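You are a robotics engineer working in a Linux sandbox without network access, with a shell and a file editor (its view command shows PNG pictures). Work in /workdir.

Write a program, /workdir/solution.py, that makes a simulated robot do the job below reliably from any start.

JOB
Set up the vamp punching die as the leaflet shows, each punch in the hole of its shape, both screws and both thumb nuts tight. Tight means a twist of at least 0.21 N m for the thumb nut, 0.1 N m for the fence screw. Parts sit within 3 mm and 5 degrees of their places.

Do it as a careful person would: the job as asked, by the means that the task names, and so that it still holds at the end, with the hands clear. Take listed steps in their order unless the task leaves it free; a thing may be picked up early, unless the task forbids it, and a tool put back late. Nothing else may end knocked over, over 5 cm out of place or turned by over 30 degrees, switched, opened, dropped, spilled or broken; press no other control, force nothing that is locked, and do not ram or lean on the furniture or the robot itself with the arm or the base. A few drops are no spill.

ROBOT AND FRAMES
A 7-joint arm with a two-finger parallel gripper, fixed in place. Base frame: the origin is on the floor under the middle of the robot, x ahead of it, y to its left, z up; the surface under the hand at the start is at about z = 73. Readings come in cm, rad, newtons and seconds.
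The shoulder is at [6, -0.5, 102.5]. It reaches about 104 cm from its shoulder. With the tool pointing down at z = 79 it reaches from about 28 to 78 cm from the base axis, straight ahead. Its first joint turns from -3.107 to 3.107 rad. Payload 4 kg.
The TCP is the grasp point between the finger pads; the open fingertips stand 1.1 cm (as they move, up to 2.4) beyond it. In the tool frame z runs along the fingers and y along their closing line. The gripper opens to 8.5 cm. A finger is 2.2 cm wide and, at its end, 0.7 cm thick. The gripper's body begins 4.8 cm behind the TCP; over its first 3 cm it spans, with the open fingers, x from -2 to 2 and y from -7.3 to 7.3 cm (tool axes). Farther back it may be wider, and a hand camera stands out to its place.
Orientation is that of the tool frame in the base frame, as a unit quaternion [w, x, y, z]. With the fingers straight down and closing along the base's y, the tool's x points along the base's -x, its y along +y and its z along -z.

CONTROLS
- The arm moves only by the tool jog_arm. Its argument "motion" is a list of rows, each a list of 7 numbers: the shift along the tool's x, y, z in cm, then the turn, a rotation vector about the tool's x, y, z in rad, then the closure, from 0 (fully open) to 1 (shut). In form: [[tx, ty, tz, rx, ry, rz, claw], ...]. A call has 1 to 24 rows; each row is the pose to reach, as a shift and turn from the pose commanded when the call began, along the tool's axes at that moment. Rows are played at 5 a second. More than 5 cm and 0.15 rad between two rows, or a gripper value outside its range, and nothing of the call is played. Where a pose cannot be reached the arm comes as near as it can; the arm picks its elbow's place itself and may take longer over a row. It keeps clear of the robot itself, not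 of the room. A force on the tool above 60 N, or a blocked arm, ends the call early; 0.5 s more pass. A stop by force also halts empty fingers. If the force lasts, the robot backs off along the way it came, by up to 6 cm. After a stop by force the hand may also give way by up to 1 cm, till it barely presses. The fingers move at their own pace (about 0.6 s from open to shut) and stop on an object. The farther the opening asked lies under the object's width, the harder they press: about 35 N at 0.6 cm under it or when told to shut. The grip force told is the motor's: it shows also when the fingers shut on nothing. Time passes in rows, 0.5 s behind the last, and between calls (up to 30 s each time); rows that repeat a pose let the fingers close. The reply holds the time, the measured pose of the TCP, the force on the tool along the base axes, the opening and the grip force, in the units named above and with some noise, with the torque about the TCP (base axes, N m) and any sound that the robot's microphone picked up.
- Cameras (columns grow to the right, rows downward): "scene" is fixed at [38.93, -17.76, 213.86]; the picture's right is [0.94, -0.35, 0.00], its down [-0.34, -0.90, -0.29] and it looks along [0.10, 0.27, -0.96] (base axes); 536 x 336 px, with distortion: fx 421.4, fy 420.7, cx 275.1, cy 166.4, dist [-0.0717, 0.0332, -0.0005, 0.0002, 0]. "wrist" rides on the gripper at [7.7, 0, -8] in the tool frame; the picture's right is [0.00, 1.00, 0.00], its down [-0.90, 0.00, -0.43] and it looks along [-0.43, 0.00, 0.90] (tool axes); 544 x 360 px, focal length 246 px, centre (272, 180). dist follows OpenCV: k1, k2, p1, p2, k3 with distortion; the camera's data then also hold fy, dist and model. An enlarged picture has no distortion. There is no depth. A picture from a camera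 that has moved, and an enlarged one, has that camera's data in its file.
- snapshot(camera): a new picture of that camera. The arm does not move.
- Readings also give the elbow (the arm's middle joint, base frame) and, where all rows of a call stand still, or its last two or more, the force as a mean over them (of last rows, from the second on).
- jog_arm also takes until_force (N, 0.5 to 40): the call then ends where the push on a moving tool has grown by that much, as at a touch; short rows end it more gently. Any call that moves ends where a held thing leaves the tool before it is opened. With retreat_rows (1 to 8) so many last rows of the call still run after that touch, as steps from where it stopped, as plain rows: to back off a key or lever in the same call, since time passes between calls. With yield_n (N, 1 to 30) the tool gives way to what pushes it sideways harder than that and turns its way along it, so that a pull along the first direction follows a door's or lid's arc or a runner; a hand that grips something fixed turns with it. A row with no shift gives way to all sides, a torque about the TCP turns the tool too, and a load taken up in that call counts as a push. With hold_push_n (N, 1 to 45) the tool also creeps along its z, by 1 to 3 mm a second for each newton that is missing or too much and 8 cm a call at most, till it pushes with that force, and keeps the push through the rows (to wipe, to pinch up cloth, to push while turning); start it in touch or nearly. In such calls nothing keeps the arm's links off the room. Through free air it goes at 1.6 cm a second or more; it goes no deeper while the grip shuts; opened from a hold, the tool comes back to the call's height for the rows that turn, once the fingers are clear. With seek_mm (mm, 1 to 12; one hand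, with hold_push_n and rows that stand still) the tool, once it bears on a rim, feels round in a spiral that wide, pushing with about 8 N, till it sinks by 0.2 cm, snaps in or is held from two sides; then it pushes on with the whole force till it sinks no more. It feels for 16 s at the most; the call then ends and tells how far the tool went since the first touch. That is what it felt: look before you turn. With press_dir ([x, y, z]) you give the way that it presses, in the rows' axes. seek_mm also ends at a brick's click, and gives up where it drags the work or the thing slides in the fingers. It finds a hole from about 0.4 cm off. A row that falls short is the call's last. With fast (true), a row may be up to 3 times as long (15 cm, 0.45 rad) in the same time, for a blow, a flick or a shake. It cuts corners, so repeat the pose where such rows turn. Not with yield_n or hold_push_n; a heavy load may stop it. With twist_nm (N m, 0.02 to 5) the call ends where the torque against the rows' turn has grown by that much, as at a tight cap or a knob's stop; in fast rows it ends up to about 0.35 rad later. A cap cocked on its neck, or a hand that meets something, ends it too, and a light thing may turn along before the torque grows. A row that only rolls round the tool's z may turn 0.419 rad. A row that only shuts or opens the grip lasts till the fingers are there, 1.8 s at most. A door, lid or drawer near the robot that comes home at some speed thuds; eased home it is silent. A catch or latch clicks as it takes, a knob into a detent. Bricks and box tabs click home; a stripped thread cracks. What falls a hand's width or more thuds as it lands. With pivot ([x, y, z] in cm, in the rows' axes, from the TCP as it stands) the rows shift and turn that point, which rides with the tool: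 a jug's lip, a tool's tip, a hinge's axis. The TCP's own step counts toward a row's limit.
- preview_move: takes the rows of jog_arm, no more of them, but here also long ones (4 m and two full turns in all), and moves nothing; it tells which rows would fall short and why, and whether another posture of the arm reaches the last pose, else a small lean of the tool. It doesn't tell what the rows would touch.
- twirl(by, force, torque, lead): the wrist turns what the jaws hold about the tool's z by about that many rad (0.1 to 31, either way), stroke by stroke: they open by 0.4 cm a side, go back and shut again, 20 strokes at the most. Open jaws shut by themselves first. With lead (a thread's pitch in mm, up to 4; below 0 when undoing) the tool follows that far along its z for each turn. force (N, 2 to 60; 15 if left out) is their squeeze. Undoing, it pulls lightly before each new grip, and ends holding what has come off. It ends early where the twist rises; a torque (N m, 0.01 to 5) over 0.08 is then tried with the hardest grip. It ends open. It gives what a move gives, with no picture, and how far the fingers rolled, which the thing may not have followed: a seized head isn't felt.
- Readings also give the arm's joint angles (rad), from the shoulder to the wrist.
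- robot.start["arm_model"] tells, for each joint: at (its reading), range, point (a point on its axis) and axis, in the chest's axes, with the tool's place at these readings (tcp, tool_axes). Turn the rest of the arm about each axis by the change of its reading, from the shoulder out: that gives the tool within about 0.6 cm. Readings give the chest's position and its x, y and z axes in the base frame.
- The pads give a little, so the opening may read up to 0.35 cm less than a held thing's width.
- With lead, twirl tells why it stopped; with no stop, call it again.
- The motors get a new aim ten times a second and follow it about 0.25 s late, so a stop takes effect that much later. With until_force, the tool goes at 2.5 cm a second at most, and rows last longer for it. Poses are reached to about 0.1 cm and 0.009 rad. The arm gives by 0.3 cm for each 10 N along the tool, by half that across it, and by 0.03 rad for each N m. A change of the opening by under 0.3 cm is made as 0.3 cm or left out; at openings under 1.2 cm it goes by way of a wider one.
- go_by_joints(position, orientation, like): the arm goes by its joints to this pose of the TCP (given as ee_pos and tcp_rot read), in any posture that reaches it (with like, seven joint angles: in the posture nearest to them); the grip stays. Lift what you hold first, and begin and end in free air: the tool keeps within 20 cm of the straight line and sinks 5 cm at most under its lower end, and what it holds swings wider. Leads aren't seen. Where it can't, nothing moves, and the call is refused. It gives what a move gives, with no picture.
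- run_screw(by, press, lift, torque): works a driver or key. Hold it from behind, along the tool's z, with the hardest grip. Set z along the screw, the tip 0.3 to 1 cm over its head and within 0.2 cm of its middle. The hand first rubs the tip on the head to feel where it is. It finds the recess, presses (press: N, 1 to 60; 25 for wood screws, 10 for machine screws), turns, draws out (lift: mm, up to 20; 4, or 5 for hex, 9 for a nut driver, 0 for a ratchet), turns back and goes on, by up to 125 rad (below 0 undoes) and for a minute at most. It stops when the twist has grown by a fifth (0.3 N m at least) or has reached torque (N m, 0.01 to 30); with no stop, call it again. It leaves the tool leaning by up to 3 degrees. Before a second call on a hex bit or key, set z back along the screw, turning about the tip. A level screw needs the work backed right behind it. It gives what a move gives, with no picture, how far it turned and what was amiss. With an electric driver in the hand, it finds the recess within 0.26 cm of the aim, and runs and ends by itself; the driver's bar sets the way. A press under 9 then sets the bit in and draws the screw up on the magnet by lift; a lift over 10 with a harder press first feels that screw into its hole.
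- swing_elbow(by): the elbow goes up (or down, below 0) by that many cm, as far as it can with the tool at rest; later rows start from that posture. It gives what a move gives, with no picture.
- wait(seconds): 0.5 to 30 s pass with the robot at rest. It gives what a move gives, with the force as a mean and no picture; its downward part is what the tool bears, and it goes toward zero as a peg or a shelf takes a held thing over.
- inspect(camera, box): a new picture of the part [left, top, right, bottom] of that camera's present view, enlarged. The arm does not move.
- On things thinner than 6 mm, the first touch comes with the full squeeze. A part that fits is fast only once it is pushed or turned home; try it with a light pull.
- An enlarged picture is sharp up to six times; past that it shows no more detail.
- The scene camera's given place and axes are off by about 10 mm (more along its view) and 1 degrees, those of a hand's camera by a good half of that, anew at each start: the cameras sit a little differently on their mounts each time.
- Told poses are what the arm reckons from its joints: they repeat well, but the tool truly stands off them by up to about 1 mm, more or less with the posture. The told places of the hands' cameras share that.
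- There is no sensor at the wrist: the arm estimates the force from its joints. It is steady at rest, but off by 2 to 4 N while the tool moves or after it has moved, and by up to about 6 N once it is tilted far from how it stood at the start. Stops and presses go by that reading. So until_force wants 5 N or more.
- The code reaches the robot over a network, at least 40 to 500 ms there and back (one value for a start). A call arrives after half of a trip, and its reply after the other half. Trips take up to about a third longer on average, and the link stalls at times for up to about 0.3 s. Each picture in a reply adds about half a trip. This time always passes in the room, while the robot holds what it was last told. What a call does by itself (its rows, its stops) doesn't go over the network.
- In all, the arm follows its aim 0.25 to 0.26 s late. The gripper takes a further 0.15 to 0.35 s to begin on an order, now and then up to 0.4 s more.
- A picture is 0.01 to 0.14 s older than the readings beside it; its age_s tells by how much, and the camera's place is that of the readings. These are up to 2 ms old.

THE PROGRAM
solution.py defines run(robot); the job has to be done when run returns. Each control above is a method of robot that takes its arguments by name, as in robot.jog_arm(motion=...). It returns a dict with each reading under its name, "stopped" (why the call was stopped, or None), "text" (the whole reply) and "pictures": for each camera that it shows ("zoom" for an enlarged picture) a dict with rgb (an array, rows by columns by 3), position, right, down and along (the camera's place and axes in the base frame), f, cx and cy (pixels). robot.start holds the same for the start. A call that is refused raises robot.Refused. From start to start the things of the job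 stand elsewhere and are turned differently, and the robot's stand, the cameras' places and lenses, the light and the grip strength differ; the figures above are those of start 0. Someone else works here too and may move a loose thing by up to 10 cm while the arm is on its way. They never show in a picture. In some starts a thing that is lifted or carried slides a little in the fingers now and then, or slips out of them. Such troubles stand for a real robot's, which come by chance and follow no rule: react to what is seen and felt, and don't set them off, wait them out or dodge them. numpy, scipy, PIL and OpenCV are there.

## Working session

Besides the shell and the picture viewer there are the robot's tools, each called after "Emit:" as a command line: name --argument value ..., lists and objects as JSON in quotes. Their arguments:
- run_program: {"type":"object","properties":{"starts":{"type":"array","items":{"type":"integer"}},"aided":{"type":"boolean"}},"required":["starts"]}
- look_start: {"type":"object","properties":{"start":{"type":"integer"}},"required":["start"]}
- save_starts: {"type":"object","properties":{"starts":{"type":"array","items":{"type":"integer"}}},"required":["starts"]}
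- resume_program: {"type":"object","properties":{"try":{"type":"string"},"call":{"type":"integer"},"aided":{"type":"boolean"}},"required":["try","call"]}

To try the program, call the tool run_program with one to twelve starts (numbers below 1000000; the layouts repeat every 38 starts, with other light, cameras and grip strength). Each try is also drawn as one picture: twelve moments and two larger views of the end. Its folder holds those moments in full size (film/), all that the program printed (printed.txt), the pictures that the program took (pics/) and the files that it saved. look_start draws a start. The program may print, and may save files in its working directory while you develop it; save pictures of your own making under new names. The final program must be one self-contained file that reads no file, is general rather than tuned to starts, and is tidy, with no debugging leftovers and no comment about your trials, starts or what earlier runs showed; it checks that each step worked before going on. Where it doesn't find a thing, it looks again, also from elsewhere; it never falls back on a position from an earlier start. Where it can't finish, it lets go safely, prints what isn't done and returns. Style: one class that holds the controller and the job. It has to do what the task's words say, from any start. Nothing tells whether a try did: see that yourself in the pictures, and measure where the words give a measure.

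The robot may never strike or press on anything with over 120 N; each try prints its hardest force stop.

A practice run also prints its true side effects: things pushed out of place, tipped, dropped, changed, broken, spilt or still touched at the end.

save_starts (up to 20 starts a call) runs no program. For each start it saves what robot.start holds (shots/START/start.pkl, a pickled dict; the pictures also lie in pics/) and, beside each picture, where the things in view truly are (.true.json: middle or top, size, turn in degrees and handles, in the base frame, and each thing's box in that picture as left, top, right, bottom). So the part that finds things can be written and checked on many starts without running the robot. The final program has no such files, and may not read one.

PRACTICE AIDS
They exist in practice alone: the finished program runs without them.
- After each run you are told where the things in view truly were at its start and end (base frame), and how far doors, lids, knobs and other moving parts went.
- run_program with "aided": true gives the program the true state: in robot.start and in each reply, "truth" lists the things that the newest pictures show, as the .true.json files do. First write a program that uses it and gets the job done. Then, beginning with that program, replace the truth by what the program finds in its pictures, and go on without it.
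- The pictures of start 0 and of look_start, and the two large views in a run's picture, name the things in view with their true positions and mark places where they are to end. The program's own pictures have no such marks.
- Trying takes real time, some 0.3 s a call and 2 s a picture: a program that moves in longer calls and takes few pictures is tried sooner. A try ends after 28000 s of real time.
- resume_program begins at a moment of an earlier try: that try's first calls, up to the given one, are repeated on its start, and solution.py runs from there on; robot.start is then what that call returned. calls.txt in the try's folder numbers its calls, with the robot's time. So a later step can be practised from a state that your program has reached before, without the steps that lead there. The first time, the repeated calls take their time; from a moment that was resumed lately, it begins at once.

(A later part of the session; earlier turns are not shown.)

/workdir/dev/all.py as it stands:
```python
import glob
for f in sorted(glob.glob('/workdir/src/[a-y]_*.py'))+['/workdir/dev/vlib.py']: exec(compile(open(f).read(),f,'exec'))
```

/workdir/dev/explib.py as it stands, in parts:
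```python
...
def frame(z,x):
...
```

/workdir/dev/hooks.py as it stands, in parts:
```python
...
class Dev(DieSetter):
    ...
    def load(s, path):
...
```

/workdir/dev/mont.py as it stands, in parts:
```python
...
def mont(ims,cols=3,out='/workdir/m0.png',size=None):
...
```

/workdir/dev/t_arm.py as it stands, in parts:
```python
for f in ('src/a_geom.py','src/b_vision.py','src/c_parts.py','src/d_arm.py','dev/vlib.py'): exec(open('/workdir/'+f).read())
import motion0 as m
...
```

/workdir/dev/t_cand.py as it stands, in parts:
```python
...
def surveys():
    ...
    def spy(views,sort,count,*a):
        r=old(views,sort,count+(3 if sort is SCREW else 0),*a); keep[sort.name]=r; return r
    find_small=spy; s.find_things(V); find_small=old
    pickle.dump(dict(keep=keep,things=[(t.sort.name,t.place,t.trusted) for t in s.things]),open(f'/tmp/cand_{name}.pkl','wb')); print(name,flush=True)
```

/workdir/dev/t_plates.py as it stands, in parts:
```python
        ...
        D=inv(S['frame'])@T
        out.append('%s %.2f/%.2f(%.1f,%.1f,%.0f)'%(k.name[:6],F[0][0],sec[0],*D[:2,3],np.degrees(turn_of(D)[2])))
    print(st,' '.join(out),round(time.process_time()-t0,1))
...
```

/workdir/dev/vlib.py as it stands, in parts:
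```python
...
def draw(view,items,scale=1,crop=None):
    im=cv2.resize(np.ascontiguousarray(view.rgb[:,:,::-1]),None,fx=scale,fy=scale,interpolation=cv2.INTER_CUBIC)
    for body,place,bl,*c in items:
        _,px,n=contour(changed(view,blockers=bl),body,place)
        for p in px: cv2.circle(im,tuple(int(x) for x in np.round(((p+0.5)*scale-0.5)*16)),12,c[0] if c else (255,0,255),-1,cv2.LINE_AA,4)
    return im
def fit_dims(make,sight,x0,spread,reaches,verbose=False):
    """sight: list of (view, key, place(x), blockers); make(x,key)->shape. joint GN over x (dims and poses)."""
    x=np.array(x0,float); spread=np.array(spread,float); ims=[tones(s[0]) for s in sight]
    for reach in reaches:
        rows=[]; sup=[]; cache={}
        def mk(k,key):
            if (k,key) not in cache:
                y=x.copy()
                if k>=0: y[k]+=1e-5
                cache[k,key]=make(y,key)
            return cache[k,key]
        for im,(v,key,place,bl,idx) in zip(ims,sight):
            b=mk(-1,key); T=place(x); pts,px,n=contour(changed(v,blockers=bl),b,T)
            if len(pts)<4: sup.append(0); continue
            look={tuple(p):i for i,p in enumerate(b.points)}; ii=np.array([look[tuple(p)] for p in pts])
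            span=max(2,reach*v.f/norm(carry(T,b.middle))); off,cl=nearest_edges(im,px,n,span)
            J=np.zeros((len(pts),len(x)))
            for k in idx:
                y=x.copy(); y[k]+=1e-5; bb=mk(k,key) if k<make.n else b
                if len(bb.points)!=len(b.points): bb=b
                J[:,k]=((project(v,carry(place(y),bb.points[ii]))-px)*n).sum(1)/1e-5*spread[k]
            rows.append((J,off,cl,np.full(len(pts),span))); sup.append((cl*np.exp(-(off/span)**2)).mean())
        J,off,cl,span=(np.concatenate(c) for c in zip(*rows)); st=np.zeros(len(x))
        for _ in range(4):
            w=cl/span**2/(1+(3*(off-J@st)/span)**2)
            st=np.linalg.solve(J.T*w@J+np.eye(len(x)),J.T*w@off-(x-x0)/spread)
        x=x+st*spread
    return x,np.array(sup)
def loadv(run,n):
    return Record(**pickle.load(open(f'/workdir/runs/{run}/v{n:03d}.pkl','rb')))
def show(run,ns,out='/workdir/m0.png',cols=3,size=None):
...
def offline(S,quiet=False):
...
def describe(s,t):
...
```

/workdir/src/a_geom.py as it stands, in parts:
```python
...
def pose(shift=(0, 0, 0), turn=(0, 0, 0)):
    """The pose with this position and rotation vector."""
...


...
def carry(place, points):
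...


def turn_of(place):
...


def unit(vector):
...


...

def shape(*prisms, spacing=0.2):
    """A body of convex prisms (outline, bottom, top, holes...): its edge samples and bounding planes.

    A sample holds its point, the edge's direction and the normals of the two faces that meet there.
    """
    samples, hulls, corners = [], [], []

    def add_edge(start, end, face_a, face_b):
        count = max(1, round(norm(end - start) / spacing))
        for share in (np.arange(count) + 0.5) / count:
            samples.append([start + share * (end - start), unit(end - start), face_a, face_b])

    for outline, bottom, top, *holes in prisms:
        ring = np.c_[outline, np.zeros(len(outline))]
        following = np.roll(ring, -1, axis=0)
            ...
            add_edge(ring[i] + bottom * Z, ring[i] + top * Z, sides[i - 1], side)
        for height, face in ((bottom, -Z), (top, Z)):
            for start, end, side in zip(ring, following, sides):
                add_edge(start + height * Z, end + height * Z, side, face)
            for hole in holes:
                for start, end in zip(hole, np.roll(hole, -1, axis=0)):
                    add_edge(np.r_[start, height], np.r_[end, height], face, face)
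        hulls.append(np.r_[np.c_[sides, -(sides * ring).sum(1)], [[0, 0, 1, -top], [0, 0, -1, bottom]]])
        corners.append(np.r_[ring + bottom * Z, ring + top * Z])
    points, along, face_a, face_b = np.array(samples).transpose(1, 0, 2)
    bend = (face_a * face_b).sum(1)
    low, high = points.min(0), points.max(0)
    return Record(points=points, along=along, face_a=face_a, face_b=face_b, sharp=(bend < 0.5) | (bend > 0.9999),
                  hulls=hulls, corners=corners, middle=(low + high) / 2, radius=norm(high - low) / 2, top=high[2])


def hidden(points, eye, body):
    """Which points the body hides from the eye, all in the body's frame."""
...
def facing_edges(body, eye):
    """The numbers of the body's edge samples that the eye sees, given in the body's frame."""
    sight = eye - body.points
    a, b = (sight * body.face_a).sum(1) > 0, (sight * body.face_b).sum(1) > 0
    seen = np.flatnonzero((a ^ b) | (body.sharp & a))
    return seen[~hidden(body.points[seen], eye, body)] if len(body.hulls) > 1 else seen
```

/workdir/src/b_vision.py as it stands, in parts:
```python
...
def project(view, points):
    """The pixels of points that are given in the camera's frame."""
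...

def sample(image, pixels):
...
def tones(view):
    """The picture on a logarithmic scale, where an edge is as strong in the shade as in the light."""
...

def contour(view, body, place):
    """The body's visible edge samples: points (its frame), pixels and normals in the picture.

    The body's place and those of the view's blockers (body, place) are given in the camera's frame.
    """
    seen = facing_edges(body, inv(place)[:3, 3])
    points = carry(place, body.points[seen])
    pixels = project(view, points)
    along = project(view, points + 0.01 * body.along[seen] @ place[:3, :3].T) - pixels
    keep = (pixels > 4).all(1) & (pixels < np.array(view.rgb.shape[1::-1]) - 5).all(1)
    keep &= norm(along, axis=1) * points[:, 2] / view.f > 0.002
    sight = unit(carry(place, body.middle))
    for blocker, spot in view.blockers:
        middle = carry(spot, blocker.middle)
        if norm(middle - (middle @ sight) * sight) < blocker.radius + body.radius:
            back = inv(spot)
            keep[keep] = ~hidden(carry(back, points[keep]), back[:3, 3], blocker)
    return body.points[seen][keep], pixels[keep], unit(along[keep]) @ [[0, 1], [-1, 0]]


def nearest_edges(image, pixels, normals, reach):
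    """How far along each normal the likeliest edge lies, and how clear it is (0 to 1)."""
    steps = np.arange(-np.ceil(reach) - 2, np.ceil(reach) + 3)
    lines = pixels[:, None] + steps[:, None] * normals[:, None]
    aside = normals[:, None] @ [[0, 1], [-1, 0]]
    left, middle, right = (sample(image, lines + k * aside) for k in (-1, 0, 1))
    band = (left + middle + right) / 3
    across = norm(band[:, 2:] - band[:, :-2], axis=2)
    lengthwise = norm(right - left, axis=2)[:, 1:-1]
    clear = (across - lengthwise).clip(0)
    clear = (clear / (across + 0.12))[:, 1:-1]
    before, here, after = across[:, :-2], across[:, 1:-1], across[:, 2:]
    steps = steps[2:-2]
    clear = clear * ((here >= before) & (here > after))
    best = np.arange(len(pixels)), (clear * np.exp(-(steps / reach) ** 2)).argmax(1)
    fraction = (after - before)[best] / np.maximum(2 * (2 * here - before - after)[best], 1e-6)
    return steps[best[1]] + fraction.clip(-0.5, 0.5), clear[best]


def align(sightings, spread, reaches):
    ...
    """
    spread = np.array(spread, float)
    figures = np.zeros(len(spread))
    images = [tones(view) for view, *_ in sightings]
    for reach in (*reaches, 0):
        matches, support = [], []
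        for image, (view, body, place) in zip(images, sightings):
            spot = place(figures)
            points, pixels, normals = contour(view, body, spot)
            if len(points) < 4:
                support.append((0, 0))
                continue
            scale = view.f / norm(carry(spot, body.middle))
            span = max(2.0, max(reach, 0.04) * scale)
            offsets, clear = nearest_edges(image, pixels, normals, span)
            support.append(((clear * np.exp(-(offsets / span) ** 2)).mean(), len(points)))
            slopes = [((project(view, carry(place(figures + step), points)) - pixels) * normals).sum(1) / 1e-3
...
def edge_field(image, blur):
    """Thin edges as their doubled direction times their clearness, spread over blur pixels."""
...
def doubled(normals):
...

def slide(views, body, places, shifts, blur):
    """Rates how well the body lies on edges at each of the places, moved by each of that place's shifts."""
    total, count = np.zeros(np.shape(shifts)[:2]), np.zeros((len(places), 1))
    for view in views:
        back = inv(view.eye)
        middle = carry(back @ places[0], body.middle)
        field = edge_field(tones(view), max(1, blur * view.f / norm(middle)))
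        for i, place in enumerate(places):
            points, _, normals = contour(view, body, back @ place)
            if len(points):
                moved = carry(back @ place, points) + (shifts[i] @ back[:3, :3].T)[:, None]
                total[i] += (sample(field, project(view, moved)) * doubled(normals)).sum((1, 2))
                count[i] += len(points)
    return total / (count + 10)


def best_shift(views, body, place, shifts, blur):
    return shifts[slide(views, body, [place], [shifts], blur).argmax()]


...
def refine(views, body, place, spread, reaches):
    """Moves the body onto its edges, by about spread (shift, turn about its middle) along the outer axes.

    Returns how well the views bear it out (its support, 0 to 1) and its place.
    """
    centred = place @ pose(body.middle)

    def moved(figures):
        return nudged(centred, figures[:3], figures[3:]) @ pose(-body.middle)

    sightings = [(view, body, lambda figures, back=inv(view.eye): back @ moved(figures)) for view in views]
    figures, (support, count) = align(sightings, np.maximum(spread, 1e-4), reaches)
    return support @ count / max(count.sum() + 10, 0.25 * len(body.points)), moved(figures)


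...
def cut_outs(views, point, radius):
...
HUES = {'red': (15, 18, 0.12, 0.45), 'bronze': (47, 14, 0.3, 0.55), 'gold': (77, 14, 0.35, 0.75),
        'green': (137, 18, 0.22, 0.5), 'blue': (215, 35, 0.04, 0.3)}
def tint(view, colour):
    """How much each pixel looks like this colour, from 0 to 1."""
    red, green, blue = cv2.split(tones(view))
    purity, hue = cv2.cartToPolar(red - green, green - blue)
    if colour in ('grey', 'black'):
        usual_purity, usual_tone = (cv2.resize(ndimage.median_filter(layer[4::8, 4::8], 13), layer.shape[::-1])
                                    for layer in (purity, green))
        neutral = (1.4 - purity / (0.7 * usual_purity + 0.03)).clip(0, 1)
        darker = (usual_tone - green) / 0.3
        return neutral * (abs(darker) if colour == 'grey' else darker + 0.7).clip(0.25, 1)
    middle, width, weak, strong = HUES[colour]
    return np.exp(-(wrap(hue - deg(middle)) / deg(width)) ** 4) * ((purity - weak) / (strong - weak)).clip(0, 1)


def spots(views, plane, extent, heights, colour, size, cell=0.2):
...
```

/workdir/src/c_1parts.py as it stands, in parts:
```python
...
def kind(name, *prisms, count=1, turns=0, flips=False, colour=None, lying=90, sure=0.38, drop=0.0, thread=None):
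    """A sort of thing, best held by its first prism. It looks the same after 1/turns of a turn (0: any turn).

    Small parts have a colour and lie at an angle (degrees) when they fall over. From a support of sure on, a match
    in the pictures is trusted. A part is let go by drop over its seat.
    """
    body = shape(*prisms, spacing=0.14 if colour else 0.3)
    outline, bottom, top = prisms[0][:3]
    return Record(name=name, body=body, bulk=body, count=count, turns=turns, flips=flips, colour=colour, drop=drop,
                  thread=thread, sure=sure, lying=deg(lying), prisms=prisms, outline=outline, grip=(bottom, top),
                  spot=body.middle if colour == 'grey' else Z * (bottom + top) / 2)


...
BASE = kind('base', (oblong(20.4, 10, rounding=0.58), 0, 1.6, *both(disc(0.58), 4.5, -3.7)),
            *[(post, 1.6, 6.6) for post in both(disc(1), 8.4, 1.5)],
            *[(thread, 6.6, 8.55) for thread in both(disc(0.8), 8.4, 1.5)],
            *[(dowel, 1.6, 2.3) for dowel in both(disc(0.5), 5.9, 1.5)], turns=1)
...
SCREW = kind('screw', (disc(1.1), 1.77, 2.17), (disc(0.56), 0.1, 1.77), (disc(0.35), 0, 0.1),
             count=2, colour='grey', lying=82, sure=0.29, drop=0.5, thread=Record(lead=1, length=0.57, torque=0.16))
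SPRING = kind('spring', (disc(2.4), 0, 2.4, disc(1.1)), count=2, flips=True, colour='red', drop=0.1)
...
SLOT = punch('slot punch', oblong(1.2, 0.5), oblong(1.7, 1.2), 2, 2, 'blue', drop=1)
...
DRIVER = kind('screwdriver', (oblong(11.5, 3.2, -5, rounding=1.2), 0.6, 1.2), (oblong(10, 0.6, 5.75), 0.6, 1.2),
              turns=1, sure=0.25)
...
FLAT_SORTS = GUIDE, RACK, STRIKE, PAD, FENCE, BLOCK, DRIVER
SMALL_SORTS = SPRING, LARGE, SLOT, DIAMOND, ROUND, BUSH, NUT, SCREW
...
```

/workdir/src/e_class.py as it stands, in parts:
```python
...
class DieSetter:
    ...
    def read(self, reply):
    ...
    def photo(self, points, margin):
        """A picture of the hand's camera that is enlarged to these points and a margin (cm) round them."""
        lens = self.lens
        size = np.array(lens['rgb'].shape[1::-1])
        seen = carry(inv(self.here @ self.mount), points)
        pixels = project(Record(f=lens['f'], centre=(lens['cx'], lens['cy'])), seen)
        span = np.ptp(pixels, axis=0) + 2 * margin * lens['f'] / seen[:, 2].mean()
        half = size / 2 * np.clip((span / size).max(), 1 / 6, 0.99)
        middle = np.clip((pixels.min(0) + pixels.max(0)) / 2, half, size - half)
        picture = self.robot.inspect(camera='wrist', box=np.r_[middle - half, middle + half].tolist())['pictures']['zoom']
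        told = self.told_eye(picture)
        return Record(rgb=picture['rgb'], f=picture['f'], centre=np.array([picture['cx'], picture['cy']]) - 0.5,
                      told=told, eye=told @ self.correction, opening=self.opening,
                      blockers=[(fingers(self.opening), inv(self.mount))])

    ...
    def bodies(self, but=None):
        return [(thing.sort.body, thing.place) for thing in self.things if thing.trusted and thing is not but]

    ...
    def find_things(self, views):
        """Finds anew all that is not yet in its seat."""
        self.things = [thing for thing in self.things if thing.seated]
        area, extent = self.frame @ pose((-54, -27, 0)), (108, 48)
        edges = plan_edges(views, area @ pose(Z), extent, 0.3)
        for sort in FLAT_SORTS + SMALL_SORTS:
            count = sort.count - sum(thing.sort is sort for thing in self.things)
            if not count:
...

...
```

View /workdir/m0.png

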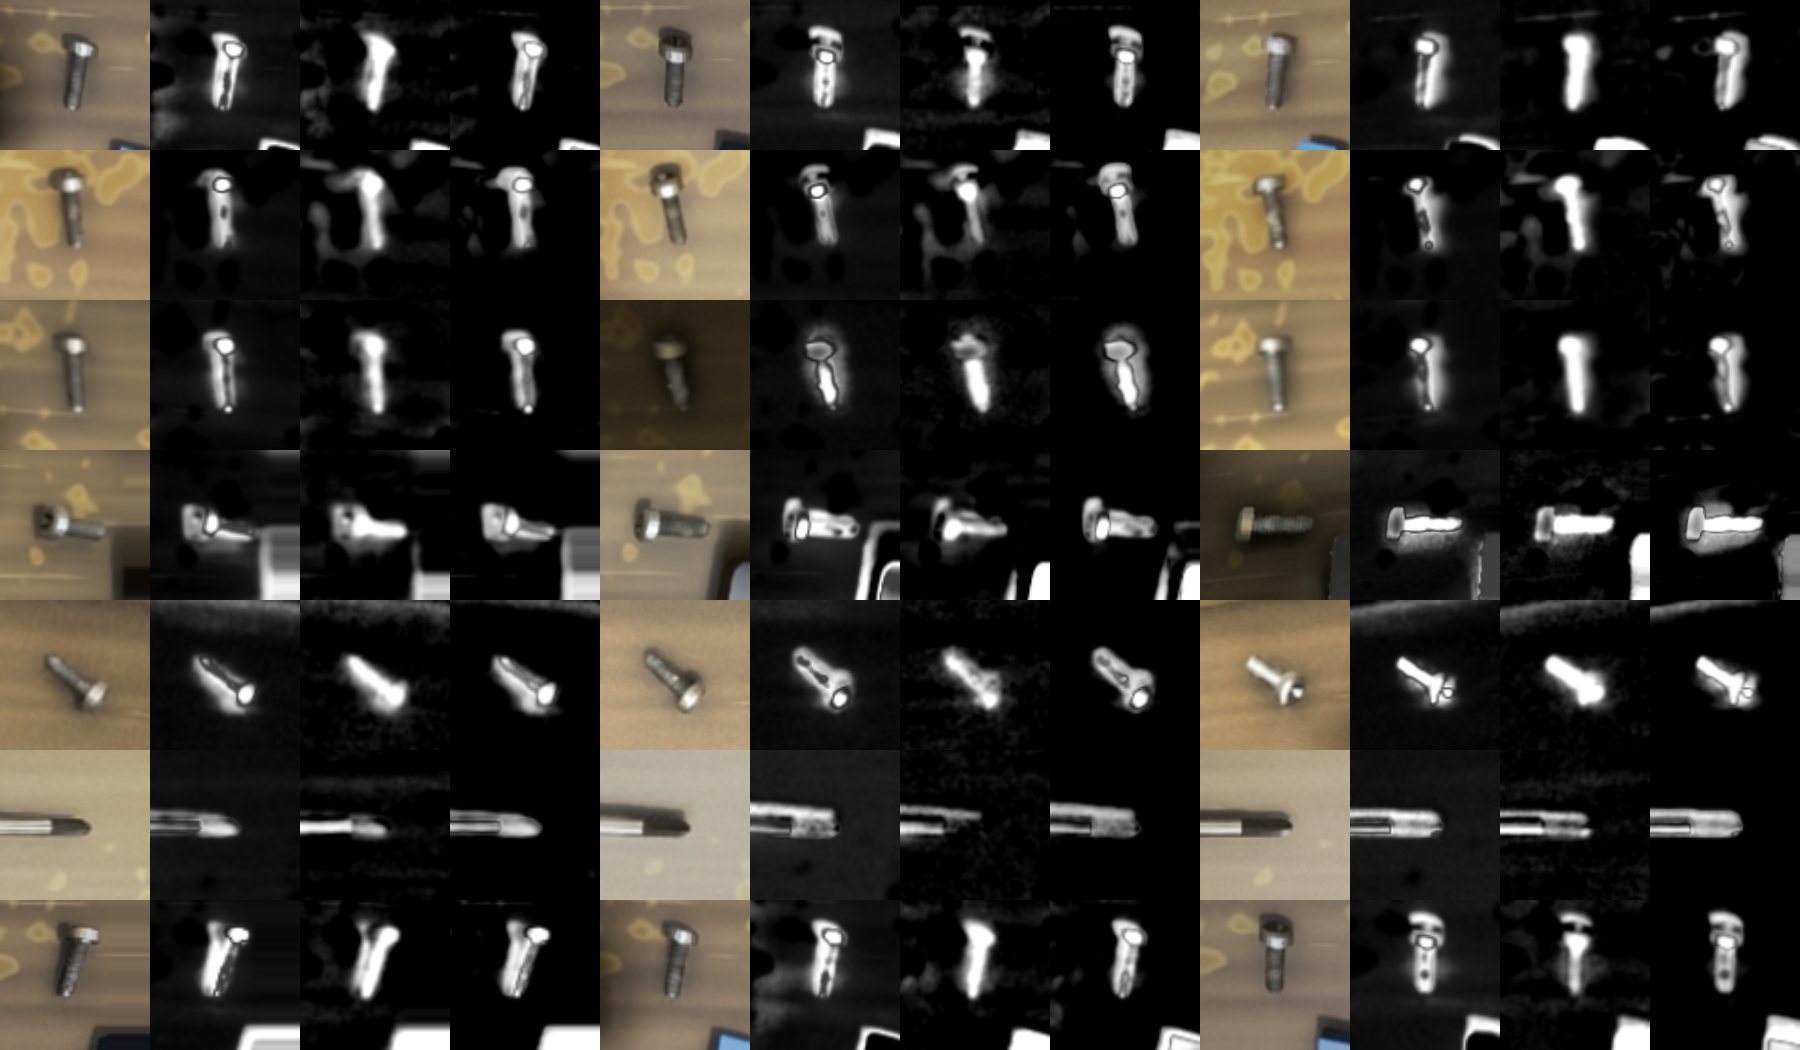

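```bash
cd /workdir; export OPENBLAS_NUM_THREADS=1; cp -r src /tmp/src_020; python3 - <<'E'
import re
def sub(path,a,b,n=1):
    s=open(path).read(); assert s.count(a)>=1,(path,a); open(path,'w').write(s.replace(a,b) if n==0 else s.replace(a,b,n))
g='src/a_geom.py'; v='src/b_vision.py'; p='src/c_1parts.py'
sub(g,'''def shape(*prisms, spacing=0.2):
    """A body of convex prisms (outline, bottom, top, holes...): its edge samples and bounding planes.

    A sample holds its point, the edge's direction and the normals of the two faces that meet there.
    """
    samples, hulls, corners = [], [], []
''','''def shape(*prisms, spacing=0.2, colour=None, painted=1):
    """A body of convex prisms (outline, bottom, top, holes...): its edge samples and bounding planes.

    A sample holds its point, the edge's direction and the normals of the two faces that meet there.
    So many prisms as are painted, from the first on, have the colour.
    """
    samples, hulls, corners, ends = [], [], [], []
''')
sub(g,'''        corners.append(np.r_[ring + bottom * Z, ring + top * Z])
''','''        corners.append(np.r_[ring + bottom * Z, ring + top * Z])
        ends.append(len(samples))
''')
sub(g,'''                  hulls=hulls, corners=corners, middle=(low + high) / 2, radius=norm(high - low) / 2, top=high[2])''',
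'''                  colour=colour, painted=np.arange(len(points)) < ends[:painted][-1], hulls=hulls, corners=corners,
                  middle=(low + high) / 2, radius=norm(high - low) / 2, top=high[2])''')
sub(g,'''    """The numbers of the body's edge samples that the eye sees, given in the body's frame."""''','''    """The numbers of the body's edge samples that the eye (in its frame) sees, and which are on its outline."""''')
sub(g,'''    return seen[~hidden(body.points[seen], eye, body)] if len(body.hulls) > 1 else seen
''','''    if len(body.hulls) > 1:
        seen = seen[~hidden(body.points[seen], eye, body)]
    return seen, (a ^ b)[seen]
''')
s=open(v).read()
a=s.index('def contour('); b=s.index('def nearest_edges(')
s=s[:a]+'''def contour(view, body, place):
    """The body's visible edge samples: points (its frame), pixels, outward normals, and which bound its colour.

    The body's place and those of the view's blockers (body, place) are given in the camera's frame.
    """
    seen, outline = facing_edges(body, inv(place)[:3, 3])
    points = carry(place, body.points[seen])
    pixels = project(view, points)
    along, outward = (project(view, points + 0.01 * way[seen] @ place[:3, :3].T) - pixels
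                      for way in (body.along, body.face_a + body.face_b))
    normals = unit(along) @ [[0, 1], [-1, 0]]
    normals[(normals * outward).sum(1) < 0] *= -1
    keep = (pixels > 4).all(1) & (pixels < np.array(view.rgb.shape[1::-1]) - 5).all(1)
    keep &= norm(along, axis=1) * points[:, 2] / view.f > 0.002
    sight = unit(carry(place, body.middle))
    for blocker, spot in view.blockers:
        middle = carry(spot, blocker.middle)
        if norm(middle - (middle @ sight) * sight) < blocker.radius + body.radius:
            back = inv(spot)
            keep[keep] = ~hidden(carry(back, points[keep]), back[:3, 3], blocker)
    return body.points[seen][keep], pixels[keep], normals[keep], (outline & body.painted[seen])[keep]


'''+s[b:]
s=s.replace("points, pixels, normals = contour(view, body, spot)","points, pixels, normals, _ = contour(view, body, spot)")
a=s.index('def slide('); b=s.index('def best_shift(')
s=s[:a]+'''def colour_field(view, colour, blur):
    """Which way this colour fades in the picture, spread over blur pixels; 1 where it ends at once."""
    image = cv2.GaussianBlur(tint(view, colour), (0, 0), blur)
    return np.dstack([cv2.Sobel(image, cv2.CV_32F, *order, scale=-0.31 * blur) for order in ((1, 0), (0, 1))])


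def slide(views, body, places, shifts, blur):
    """Rates how well the body lies on edges at each of the places, moved by each of that place's shifts."""
    total, count = np.zeros(np.shape(shifts)[:2]), np.zeros((len(places), 1))
    for view in views:
        back = inv(view.eye)
        width = max(1, blur * view.scale)
        field = edge_field(tones(view), width)
        if body.colour:
            field = np.dstack([field, colour_field(view, body.colour, width)])
        for i, place in enumerate(places):
            points, _, normals, bounding = contour(view, body, back @ place)
            if len(points):
                pattern = np.c_[doubled(normals), normals * bounding[:, None] / max(bounding.mean(), 0.3)]
                moved = carry(back @ place, points) + (shifts[i] @ back[:3, :3].T)[:, None]
                total[i] += (sample(field, project(view, moved)) * pattern[:, :field.shape[2]]).sum((1, 2))
                count[i] += len(points)
    return total / (count + 10)


def standing_out(views, body, place):
    """How much more of its colour the views show just inside the body's outline than just outside (up to 1)."""
    steps = []
    for view in views:
        _, pixels, normals, bounding = contour(view, body, inv(view.eye) @ place)
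        if bounding.any():
            lines = pixels[bounding, None] + view.scale * np.array([-0.2, -0.1, 0.15, 0.3])[:, None] * normals[bounding, None]
            steps.extend(sample(tint(view, body.colour), lines) @ [0.5, 0.5, -0.5, -0.5])
    return np.sum(steps) / (len(steps) + 10)


'''+s[b:]
a=s.index("    red, green, blue = cv2.split(tones(view))"); b=s.index("    middle, width, weak, strong = HUES")
s=s[:a]+'''    red, green, blue = cv2.split(tones(view))
    purity, hue = cv2.cartToPolar(red - green, green - blue)
    if colour in ('grey', 'black'):
        step = max(1, round(view.scale * (0.35 if colour == 'grey' else 0.8)))
        usual_purity, usual_tone = (cv2.resize(ndimage.median_filter(layer[step // 2::step, step // 2::step], 9), layer.shape[::-1])
                                    for layer in (purity, green))
        paler = (usual_purity - purity) / (0.5 * usual_purity + 0.04)
        darker = (usual_tone - green) / 0.3
        if colour == 'grey':
            return (paler.clip(-1, 1) + 0.5 * abs(darker).clip(0, 1) - 0.15).clip(0, 1)
        return (1.4 - purity / (0.7 * usual_purity + 0.03)).clip(0, 1) * (darker + 0.7).clip(0.25, 1)
'''+s[b:]
open(v,'w').write(s)
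sub(p,"body = shape(*prisms, spacing=0.14 if colour else 0.3)","body = shape(*prisms, spacing=0.14 if colour else 0.3, colour=colour, painted=len(prisms) if thread else 1)")
sub('src/e_class.py',"told=told, eye=told @ self.correction, opening=self.opening,","scale=picture['f'] / seen[:, 2].mean(), told=told, eye=told @ self.correction, opening=self.opening,")
sub('dev/vlib.py',"_,px,n=contour","_,px,n,_=contour")
sub('dev/vlib.py',"pts,px,n=contour","pts,px,n,_=contour")
sub('dev/vlib.py',"""    return Record(**pickle.load(open(f'/workdir/runs/{run}/v{n:03d}.pkl','rb')))""","""    v=Record(**pickle.load(open(f'/workdir/runs/{run}/v{n:03d}.pkl','rb')))
    if not hasattr(v,'scale'):
        ray=v.eye[:3,:3]@np.r_[(np.array([272,180])-v.centre)/v.f,1]; v.scale=v.f/((75-v.eye[2,3])/ray[2])
    return v""")
E
cat > /tmp/a.py <<'E'
__name__='x'
exec(open('/workdir/dev/t_cand.py').read())
K={k.name:k for k in FLAT_SORTS+SMALL_SORTS+(BASE,)}
for name,S,V in surveys():
    C=pickle.load(open(f'/tmp/cand_{name}.pkl','rb')); s=offline(S,True)
    print(name,' '.join('%.2f/%.2f%s'%(a,standing_out(cut_outs(V,p[:3,3],5),SCREW.body,p),'[%.0f %.0f %.1f]'%(*(inv(s.frame)@p@pose(SCREW.body.middle))[:3,3],)) for a,p in C['keep']['screw'][:6]))
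    print('     ',' '.join(k[:3]+' '+','.join('%.2f/%.2f'%(a,standing_out(cut_outs(V,p[:3,3],5),K[k].body,p)) for a,p in f[:3]).replace('0.','.') for k,f in C['keep'].items() if k!='screw'))
E
python3 /tmp/a.py
```

```text
019_0 0.34/0.61[-10 -16 0.4] 0.32/0.46[-9 -11 0.4] 0.25/0.21[12 -24 0.2] 0.24/-0.01[3 15 1.9] 0.24/0.12[11 -24 0.5] 0.22/-0.03[10 12 3.2]
      spr .64/.92,.63/.94 lar .53/.79 slo .51/.66,.49/.61 dia .49/.43,.45/.68 rou .51/.57,.48/.53 bus .64/.29,.49/.33 thu .59/.53,.57/.44
019_2 0.36/0.49[4 -13 0.4] 0.26/0.01[11 -13 1.5] 0.24/0.03[-40 -25 -0.3] 0.24/0.26[-2 -10 0.6] 0.24/0.09[28 14 1.5] 0.19/-0.01[12 13 4.3]
      spr .59/.86,.57/.85 lar .46/.76 slo .49/.54,.47/.67 dia .45/.79,.43/.50 rou .49/.54,.30/.48,.16/.00 bus .60/.27,.58/.75 thu .55/.51,.50/.37
019_4 0.35/0.36[12 3 0.4] 0.31/0.44[-13 -2 0.4] 0.27/0.07[-40 -25 -0.4] 0.26/0.08[18 14 1.6] 0.23/-0.01[-13 15 1.9] 0.19/-0.12[-14 -1 0.9]
      spr .66/.87,.65/.91 lar .49/.66 slo .54/.49,.52/.58 dia .53/.37,.44/.20 rou .57/.39,.55/.61 bus .69/.54,.64/.73 thu .52/.05,.51/.46
019_9 0.27/0.49[-2 -7 0.4] 0.26/0.03[-8 -6 0.9] 0.24/0.36[-8 -8 0.6] 0.22/0.18[-18 -17 1.2] 0.21/0.08[17 -14 2.1] 0.20/-0.04[-1 -19 2.3]
      spr .58/.94,.57/.93 lar .49/.86 slo .51/.63,.49/.75 dia .41/.57,.26/.00,.22/.00 rou .48/.38,.46/.58 bus .59/.76,.43/.38 thu .47/.40,.46/.34
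019_10 0.33/0.02[-15 18 -0.2] 0.33/0.45[13 -11 0.4] 0.32/0.14[-14 16 1.8] 0.28/0.47[-12 6 0.4] 0.24/0.01[11 16 1.9] 0.22/0.10[-13 15 1.9]
      spr .60/.90,.60/.89 lar .54/.93 slo .49/.80,.46/.63 dia .47/.59,.40/.77 rou .52/.49,.49/.54 bus .61/.47,.61/.57 thu .54/.34,.48/.55
019_11 0.31/0.48[-9 -7 0.4] 0.29/0.41[14 6 0.3] 0.22/0.15[32 -1 1.6] 0.20/0.39[-7 13 1.8] 0.15/0.05[13 -11 2.0] 0.00/0.01[-10 14 2.3]
      spr .64/.92,.60/.86 lar .52/.79 slo .49/.57,.48/.50 dia .48/.36,.45/.62 rou .54/.43,.48/.56 bus .67/.33,.64/.67 thu .53/.28,.51/.41
019_13 0.39/0.35[14 -16 0.4] 0.35/0.45[-13 -3 0.4] 0.27/0.09[14 2 1.6] 0.14/0.01[16 6 1.7] 0.14/0.05[16 8 1.8] 0.13/0.15[15 7 0.7]
      spr .63/.41,.60/.54 lar .52/.49 slo .54/.47,.47/.31 dia .50/.49,.46/.27 rou .46/.23,.39/.64 bus .64/.24,.62/.62 thu .63/.39,.57/.47
019_14 0.30/0.52[-8 -16 0.4] 0.29/0.40[4 11 0.4] 0.21/0.03[15 16 1.9] 0.20/-0.04[16 17 -0.2] 0.00/-0.05[13 14 2.3] 0.00/-0.04[16 14 2.3]
      spr .57/.89,.54/.88 lar .49/.78 slo .49/.48,.44/.53 dia .44/.63,.44/.75 rou .51/.47,.48/.60 bus .64/.24,.58/.52 thu .53/.36,.47/.43,.12/.05
019_16 0.42/0.47[6 -15 0.4] 0.30/0.53[17 -7 0.5] 0.26/0.03[10 13 4.4] 0.23/0.06[-4 15 1.5] 0.20/-0.01[-14 18 -0.2] 0.19/0.03[-17 16 1.9]
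      spr .61/.87,.58/.95 lar .50/.88 slo .49/.70,.48/.62 dia .49/.83,.46/.46 rou .41/.48,.23/.00,.22/.14 bus .62/.52,.60/.75 thu .54/.51,.49/.42
019_19 0.34/0.58[-9 -17 0.4] 0.29/0.44[-13 3 0.4] 0.26/0.23[-14 -18 0.6] 0.21/0.06[-28 -18 0.5] 0.20/0.03[-22 -17 0.6] 0.19/-0.02[-13 16 1.7]
      spr .62/.80,.60/.80 lar .50/.78 slo .53/.77,.52/.57 dia .49/.75,.43/.69 rou .49/.53,.47/.29,.22/-.08 bus .59/.46,.57/.43 thu .59/.62,.57/.37
020_0_8 0.35/0.53[-10 -16 0.4] 0.24/0.20[-9 -12 0.6] 0.24/0.02[19 13 4.4] 0.21/-0.02[2 13 1.3] 0.19/0.17[20 -2 0.5] 0.16/0.04[11 17 -0.2]
      spr .62/.93,.59/.93 lar .52/.77 slo .50/.64,.49/.60 dia .48/.42,.45/.64 rou .50/.56,.47/.50 bus .64/.35,.48/.30 thu .58/.51,.58/.43
020_3_8 0.33/0.14[-5 19 -0.2] 0.24/-0.01[6 20 -0.5] 0.24/0.09[-13 19 -0.2] 0.24/0.01[25 15 1.6] 0.23/-0.08[24 17 -0.2] 0.23/-0.08[26 17 -0.2]
      spr .62/.89,.57/.87 lar .50/.76 slo .51/.46,.50/.45 dia .50/.32,.47/.43 rou .51/.56,.48/.44 bus .65/.44,.61/.80 thu .51/.38,.50/.44
020_14_8 0.34/0.06[22 19 -0.2] 0.30/0.11[27 16 1.5] 0.30/0.28[27 18 -0.4] 0.27/0.37[4 11 0.4] 0.27/0.33[-8 -16 0.5] 0.25/0.03[15 17 -0.1]
      spr .60/.91,.57/.89 lar .47/.77 slo .50/.63,.39/.47 dia .44/.56,.43/.72 rou .50/.44,.47/.62 bus .64/.37,.60/.56 thu .52/.33,.47/.43
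020_14_34 0.40/0.05[12 20 -0.5] 0.38/0.00[14 19 -0.0] 0.36/0.01[16 19 -0.0] 0.28/0.00[19 19 -0.0] 0.27/0.43[4 11 0.4] 0.19/-0.02[12 17 2.2]
      spr .60/.85,.58/.90 lar .50/.81 slo .53/.69,.45/.38 dia .43/.57,.41/.63 rou .52/.42,.44/.57,.21/.30 bus .64/.27,.62/.52 thu .55/.30,.51/.37,.26/.08
```

```bash
cd /workdir; export OPENBLAS_NUM_THREADS=1; cat > dev/sub.py <<'E'
def sub(path,a,b,n=1):
    s=open(path).read(); assert s.count(a)>=1,(path,a); open(path,'w').write(s.replace(a,b) if n==0 else s.replace(a,b,n))
def block(path,start,end,new):
    s=open(path).read(); a=s.index(start); b=s.index(end,a+1) if end else len(s); open(path,'w').write(s[:a]+new+s[b:])
G,V,P,S,A,D,C=('/workdir/src/%s.py'%n for n in 'a_geom b_vision c_1parts c_search d_arm d_plan e_class'.split())
E
python3 - <<'E'
exec(open('/workdir/dev/sub.py').read())
sub(V,'''    return support @ count / max(count.sum() + 10, 0.25 * len(body.points)), moved(figures)''','''    support = support @ count / max(count.sum() + 10, 0.25 * len(body.points))
    if body.colour:
        support = 0.8 * support + 0.55 * standing_out(views, body, moved(figures))
    return support, moved(figures)''')
sub(P,"lying=82, sure=0.29, drop","lying=82, drop")
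sub(C,"(108, 48)","(108, 44.5)")
sub(C,"return [(thing.sort.body, thing.place) for thing in self.things if thing.trusted and thing is not but]","return [(thing.sort.bulk, thing.place) for thing in self.things if thing.trusted and thing is not but]")
E
cat >> dev/t_cand.py <<'E'
E
python3 - <<'E'
s=open('/workdir/dev/t_cand.py').read()
s=s.replace("count+(3 if sort is SCREW else 0)","count").replace("print(name,flush=True)","""print(name,'%.0fs'%(time.process_time()-t0),' '.join(k[:3]+' '+','.join('%.2f'%a for a,p in f[:4]).replace('0.','.') for k,f in keep.items()),'\\n    ',' '.join(describe(s,t) for t in s.things if t.sort is SCREW or not t.trusted or (abs(t.place[2,2])<.99 and t.sort is not SLOT)),flush=True)""").replace("keep={}","keep={}; t0=time.process_time()")
open('/workdir/dev/t_cand.py','w').write(s)
E
(python3 dev/t_cand.py 0 > /tmp/c0.txt 2>&1 &) ; timeout 570 python3 dev/t_cand.py 1; sleep 15; cat /tmp/c0.txt
```

```text
Traceback (most recent call last):
  File "/workdir/dev/t_cand.py", line 15, in <module>
    find_small=spy; s.find_things(V); find_small=old
                    ~~~~~~~~~~~~~^^^
  File "/workdir/src/e_class.py", line 247, in find_things
    fits = find_small(seen, sort, count, area, extent, self.footing()) if sort.colour else [find_flat(seen, edges, sort)]
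           ~~~~~~~~~~^^^^^^^^^^^^^^^^^^^^^^^^^^^^^^^^^^^^^^^^^^^^^^^^^
  File "/workdir/dev/t_cand.py", line 14, in spy
    r=old(views,sort,count,*a); keep[sort.name]=r; return r
  File "/workdir/src/c_search.py", line 86, in find_small
    found = distinct(sort, found + [recognise(views, sort, spot, ground)])
                                    ~~~~~~~~~^^^^^^^^^^^^^^^^^^^^^^^^^^^
  File "/workdir/src/c_search.py", line 67, in recognise
    scores = slide(views, sort.body, places, shifts, 0.11)
  File "/workdir/src/b_vision.py", line 136, in slide
    field = np.dstack([field, colour_field(view, body.colour, width)])
                              ~~~~~~~~~~~~^^^^^^^^^^^^^^^^^^^^^^^^^^
  File "/workdir/src/b_vision.py", line 125, in colour_field
    return np.dstack([cv2.Sobel(image, cv2.CV_32F, *order, scale=-0.31 * blur) for order in ((1, 0), (0, 1))])
                      ~~~~~~~~~^^^^^^^^^^^^^^^^^^^^^^^^^^^^^^^^^^^^^^^^^^^^^^^
cv2.error: OpenCV(4.12.0) /io/opencv/modules/imgproc/src/filter.simd.hpp:3096: error: (-213:The function/feature is not implemented) Unsupported combination of buffer format (=6), and destination format (=5) in function 'getLinearColumnFilter'
Traceback (most recent call last):
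  File "/workdir/dev/t_cand.py", line 15, in <module>
    find_small=spy; s.find_things(V); find_small=old
                    ~~~~~~~~~~~~~^^^
  File "/workdir/src/e_class.py", line 247, in find_things
    fits = find_small(seen, sort, count, area, extent, self.footing()) if sort.colour else [find_flat(seen, edges, sort)]
           ~~~~~~~~~~^^^^^^^^^^^^^^^^^^^^^^^^^^^^^^^^^^^^^^^^^^^^^^^^^
  File "/workdir/dev/t_cand.py", line 14, in spy
    r=old(views,sort,count,*a); keep[sort.name]=r; return r
  File "/workdir/src/c_search.py", line 86, in find_small
    found = distinct(sort, found + [recognise(views, sort, spot, ground)])
                                    ~~~~~~~~~^^^^^^^^^^^^^^^^^^^^^^^^^^^
  File "/workdir/src/c_search.py", line 67, in recognise
    scores = slide(views, sort.body, places, shifts, 0.11)
  File "/workdir/src/b_vision.py", line 136, in slide
    field = np.dstack([field, colour_field(view, body.colour, width)])
                              ~~~~~~~~~~~~^^^^^^^^^^^^^^^^^^^^^^^^^^
  File "/workdir/src/b_vision.py", line 125, in colour_field
    return np.dstack([cv2.Sobel(image, cv2.CV_32F, *order, scale=-0.31 * blur) for order in ((1, 0), (0, 1))])
                      ~~~~~~~~~^^^^^^^^^^^^^^^^^^^^^^^^^^^^^^^^^^^^^^^^^^^^^^^
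cv2.error: OpenCV(4.12.0) /io/opencv/modules/imgproc/src/filter.simd.hpp:3096: error: (-213:The function/feature is not implemented) Unsupported combination of buffer format (=6), and destination format (=5) in function 'getLinearColumnFilter'
```

```bash
cd /workdir; export OPENBLAS_NUM_THREADS=1; python3 - <<'E'
exec(open('/workdir/dev/sub.py').read())
sub(V,"cv2.GaussianBlur(tint(view, colour), (0, 0), blur)","cv2.GaussianBlur(np.float32(tint(view, colour)), (0, 0), blur)")
E
(python3 dev/t_cand.py 0 > /tmp/c0.txt 2>&1 &) ; timeout 570 python3 dev/t_cand.py 1; sleep 15; cat /tmp/c0.txt
```

```text
019_2 57s spr .94,.92 lar .79 slo .76,.69 dia .80,.62 rou .69,.51 bus .88,.63 thu .74,.60 scr .56,.52,.26,.24 
     round[6.1,-24.7,-0.44 t61] screw[4.6,-13.9,0.24 t80] screw[-2.1,-10.9,0.25 t81] screw?[27.2,13.7,1.05 t17]
019_9 38s spr .98,.97 lar .87 slo .81,.76 dia .64,.38 rou .69,.59 bus .89,.56 thu .61,.56 scr .50,.47,.32,.27 
     bush[5.9,-25.5,0.05 t94] screw[-2.4,-7.7,0.13 t44] screw[-8.5,-9.2,0.22 t63] screw?[4.6,-23.3,0.33 t79] screw?[34.4,16.6,-0.83 t22]
019_11 42s spr 1.01,.96 lar .85 slo .74,.66 dia .70,.58 rou .69,.67 bus .89,.77 thu .63,.59 scr .51,.45,.35,.30 
     screw[-8.3,-7.6,0.30 t83] screw[13.4,6.3,0.06 t55] screw?[-6.5,14.3,2.15 t106] screw?[32.1,-1.3,0.08 t37]
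019_14 38s spr .95,.92 lar .81 slo .74,.65 dia .77,.70 rou .71,.67 bus .75,.64 thu .62,.61 scr .53,.52,.34,.33 
     screw[-7.1,-16.1,0.19 t77] screw[3.0,11.7,0.27 t83] screw?[33.7,13.7,0.06 t22] screw?[-1.0,-15.1,0.09 t38]
019_19 36s spr .93,.92 lar .84 slo .84,.73 dia .80,.72 rou .68,.39,.26 bus .73,.72 thu .82,.66 scr .61,.49,.38 
     round[-33.6,-16.9,0.01 t9] round?[-33.3,-16.1,0.31 t81] bush[6.6,-24.0,-0.30 t37] screw[-10.1,-17.4,0.24 t83] screw[-14.0,4.1,0.07 t57] screw?[-13.8,-18.0,0.24 t80]
020_3_8 40s spr .99,.94 lar .82 slo .71,.65 dia .61,.58 rou .71,.63 bus .93,.77 thu .64,.61 scr .47,.46,.36,.30 
     screw[-9.5,-15.9,0.18 t81] screw[20.6,-3.0,0.25 t82] screw?[1.2,-23.5,0.03 t21] screw?[18.7,9.1,0.12 t40]
020_14_34 44s spr .96,.95 lar .84 slo .82,.57 dia .67,.66 rou .67,.65,.33,.32 bus .78,.66 thu .61,.60,.24,.21 scr .51,.45,.35,.31 
     fence?[-10.1,15.0,-0.21 t0] diamo[38.0,5.2,0.01 t15] round?[-32.9,-17.1,0.02 t6] round?[-22.3,-17.6,0.36 t82] screw[-7.2,-16.0,0.23 t65] screw[3.1,11.7,0.17 t78] screw?[-13.8,-18.3,0.23 t79] screw?[37.1,7.7,0.08 t40]
019_0 52s spr 1.02,1.02 lar .86 slo .77,.73 dia .73,.63 rou .72,.67 bus .67,.57 thu .76,.70 scr .63,.51,.29,.26 
     bush[12.3,-25.5,-0.02 t91] screw[-11.1,-16.4,0.22 t83] screw[-9.1,-12.3,0.30 t83] screw?[15.8,8.8,0.02 t53] screw?[21.6,-2.0,0.53 t90]
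019_4 49s spr 1.02,1.00 lar .75 slo .74,.70 dia .63,.47 rou .78,.67 bus .91,.85 thu .65,.47 scr .49,.48,.30,.24 
     thumb[17.3,-23.7,-0.18 t45] screw[-12.8,-0.7,0.28 t83] screw[11.3,2.7,0.23 t84] screw?[19.3,13.5,0.36 t21]
019_10 40s spr .98,.97 lar .94 slo .83,.71 dia .74,.67 rou .69,.69 bus .80,.75 thu .70,.63 scr .52,.49,.35,.29 
     screw[13.7,-11.3,0.17 t79] screw[-10.8,5.8,0.20 t82] screw?[-15.9,17.6,-0.80 t41] screw?[29.6,13.9,1.16 t56]
019_13 37s spr .78,.73 lar .69 slo .67,.57 dia .67,.51 rou .65,.50 bus .84,.65 thu .72,.72 scr .52,.51,.25,.24 
     screw[13.1,-15.0,0.19 t81] screw[-13.7,-4.0,0.33 t86]
019_16 37s spr .99,.99 lar .89 slo .78,.73 dia .85,.63 rou .57,.21,.18,.18 bus .89,.78 thu .70,.62 scr .61,.51,.33,.28 
     screw[6.1,-16.2,0.26 t67] screw[16.6,-7.8,0.32 t81] screw?[31.6,17.2,2.03 t110] screw?[-13.6,15.2,1.30 t58]
020_0_8 37s spr 1.00,.99 lar .84 slo .75,.72 dia .71,.61 rou .71,.65 bus .71,.55 thu .75,.70 scr .56,.53,.35,.28 
     bush[12.3,-25.5,0.02 t92] screw[-11.2,-16.4,0.27 t84] screw[-9.2,-12.3,0.22 t81] screw?[41.9,4.4,0.05 t52] screw?[15.9,8.9,-0.02 t34]
020_14_8 41s spr .98,.95 lar .80 slo .76,.59 dia .74,.65 rou .72,.65 bus .79,.71 thu .62,.61 scr .49,.46,.39,.33 
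     screw[-7.1,-16.1,0.19 t77] screw[3.1,11.6,0.20 t63] screw?[28.5,17.7,-0.39 t88] screw?[-1.0,-15.2,0.11 t39]
```

```bash
cd /workdir; export OPENBLAS_NUM_THREADS=1; cat > /tmp/a.py <<'E'
__name__='x'
exec(open('/workdir/dev/t_cand.py').read())
ims=[]
for name,S,V in surveys():
    C=pickle.load(open(f'/tmp/cand_{name}.pkl','rb')); s=offline(S,True)
    d=[(p,t) for n,p,t in C['things'] if n=='screwdriver']
    print(name,[(describe(s,Record(sort=DRIVER,place=p,trusted=t)),np.degrees(turn_of(inv(s.frame)@p)[2]).round()) for p,t in d])
    if name in ('019_19','020_14_34','019_0'):
        for v in cut_outs(V,d[0][0][:3,3],13)[:3]:
            im=draw(v,[(DRIVER.body,inv(v.eye)@d[0][0],[])],1.5); c=np.zeros((420,600,3),np.uint8); c[:im.shape[0],:im.shape[1]]=im[:420,:600]; ims.append(c)
mont(ims,3,'/workdir/m0.png')
E
python3 /tmp/a.py
```

```text
019_0 [('screw[-24.6,-18.0,-0.12 t0]', np.float64(0.0))]
019_2 [('screw[-24.6,-18.0,-0.01 t0]', np.float64(0.0))]
019_4 [('screw[-24.8,-18.0,-0.18 t0]', np.float64(-0.0))]
019_9 [('screw[-24.6,-17.8,-0.19 t0]', np.float64(2.0))]
019_10 [('screw[-24.8,-17.9,-0.05 t0]', np.float64(0.0))]
019_11 [('screw[-24.7,-17.9,-0.02 t0]', np.float64(0.0))]
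019_13 [('screw[-24.8,-18.0,-0.09 t0]', np.float64(0.0))]
019_14 [('screw[-24.8,-18.0,-0.18 t0]', np.float64(-0.0))]
019_16 [('screw[-24.9,-18.0,-0.25 t0]', np.float64(0.0))]
019_19 [('screw[7.6,15.7,-0.33 t0]', np.float64(1.0))]
020_0_8 [('screw[-24.8,-18.0,-0.08 t0]', np.float64(0.0))]
020_3_8 [('screw[-24.7,-18.0,-0.11 t0]', np.float64(0.0))]
020_14_8 [('screw[-24.8,-18.0,-0.17 t0]', np.float64(0.0))]
020_14_34 [('screw[17.9,15.6,0.16 t0]', np.float64(1.0))]
```

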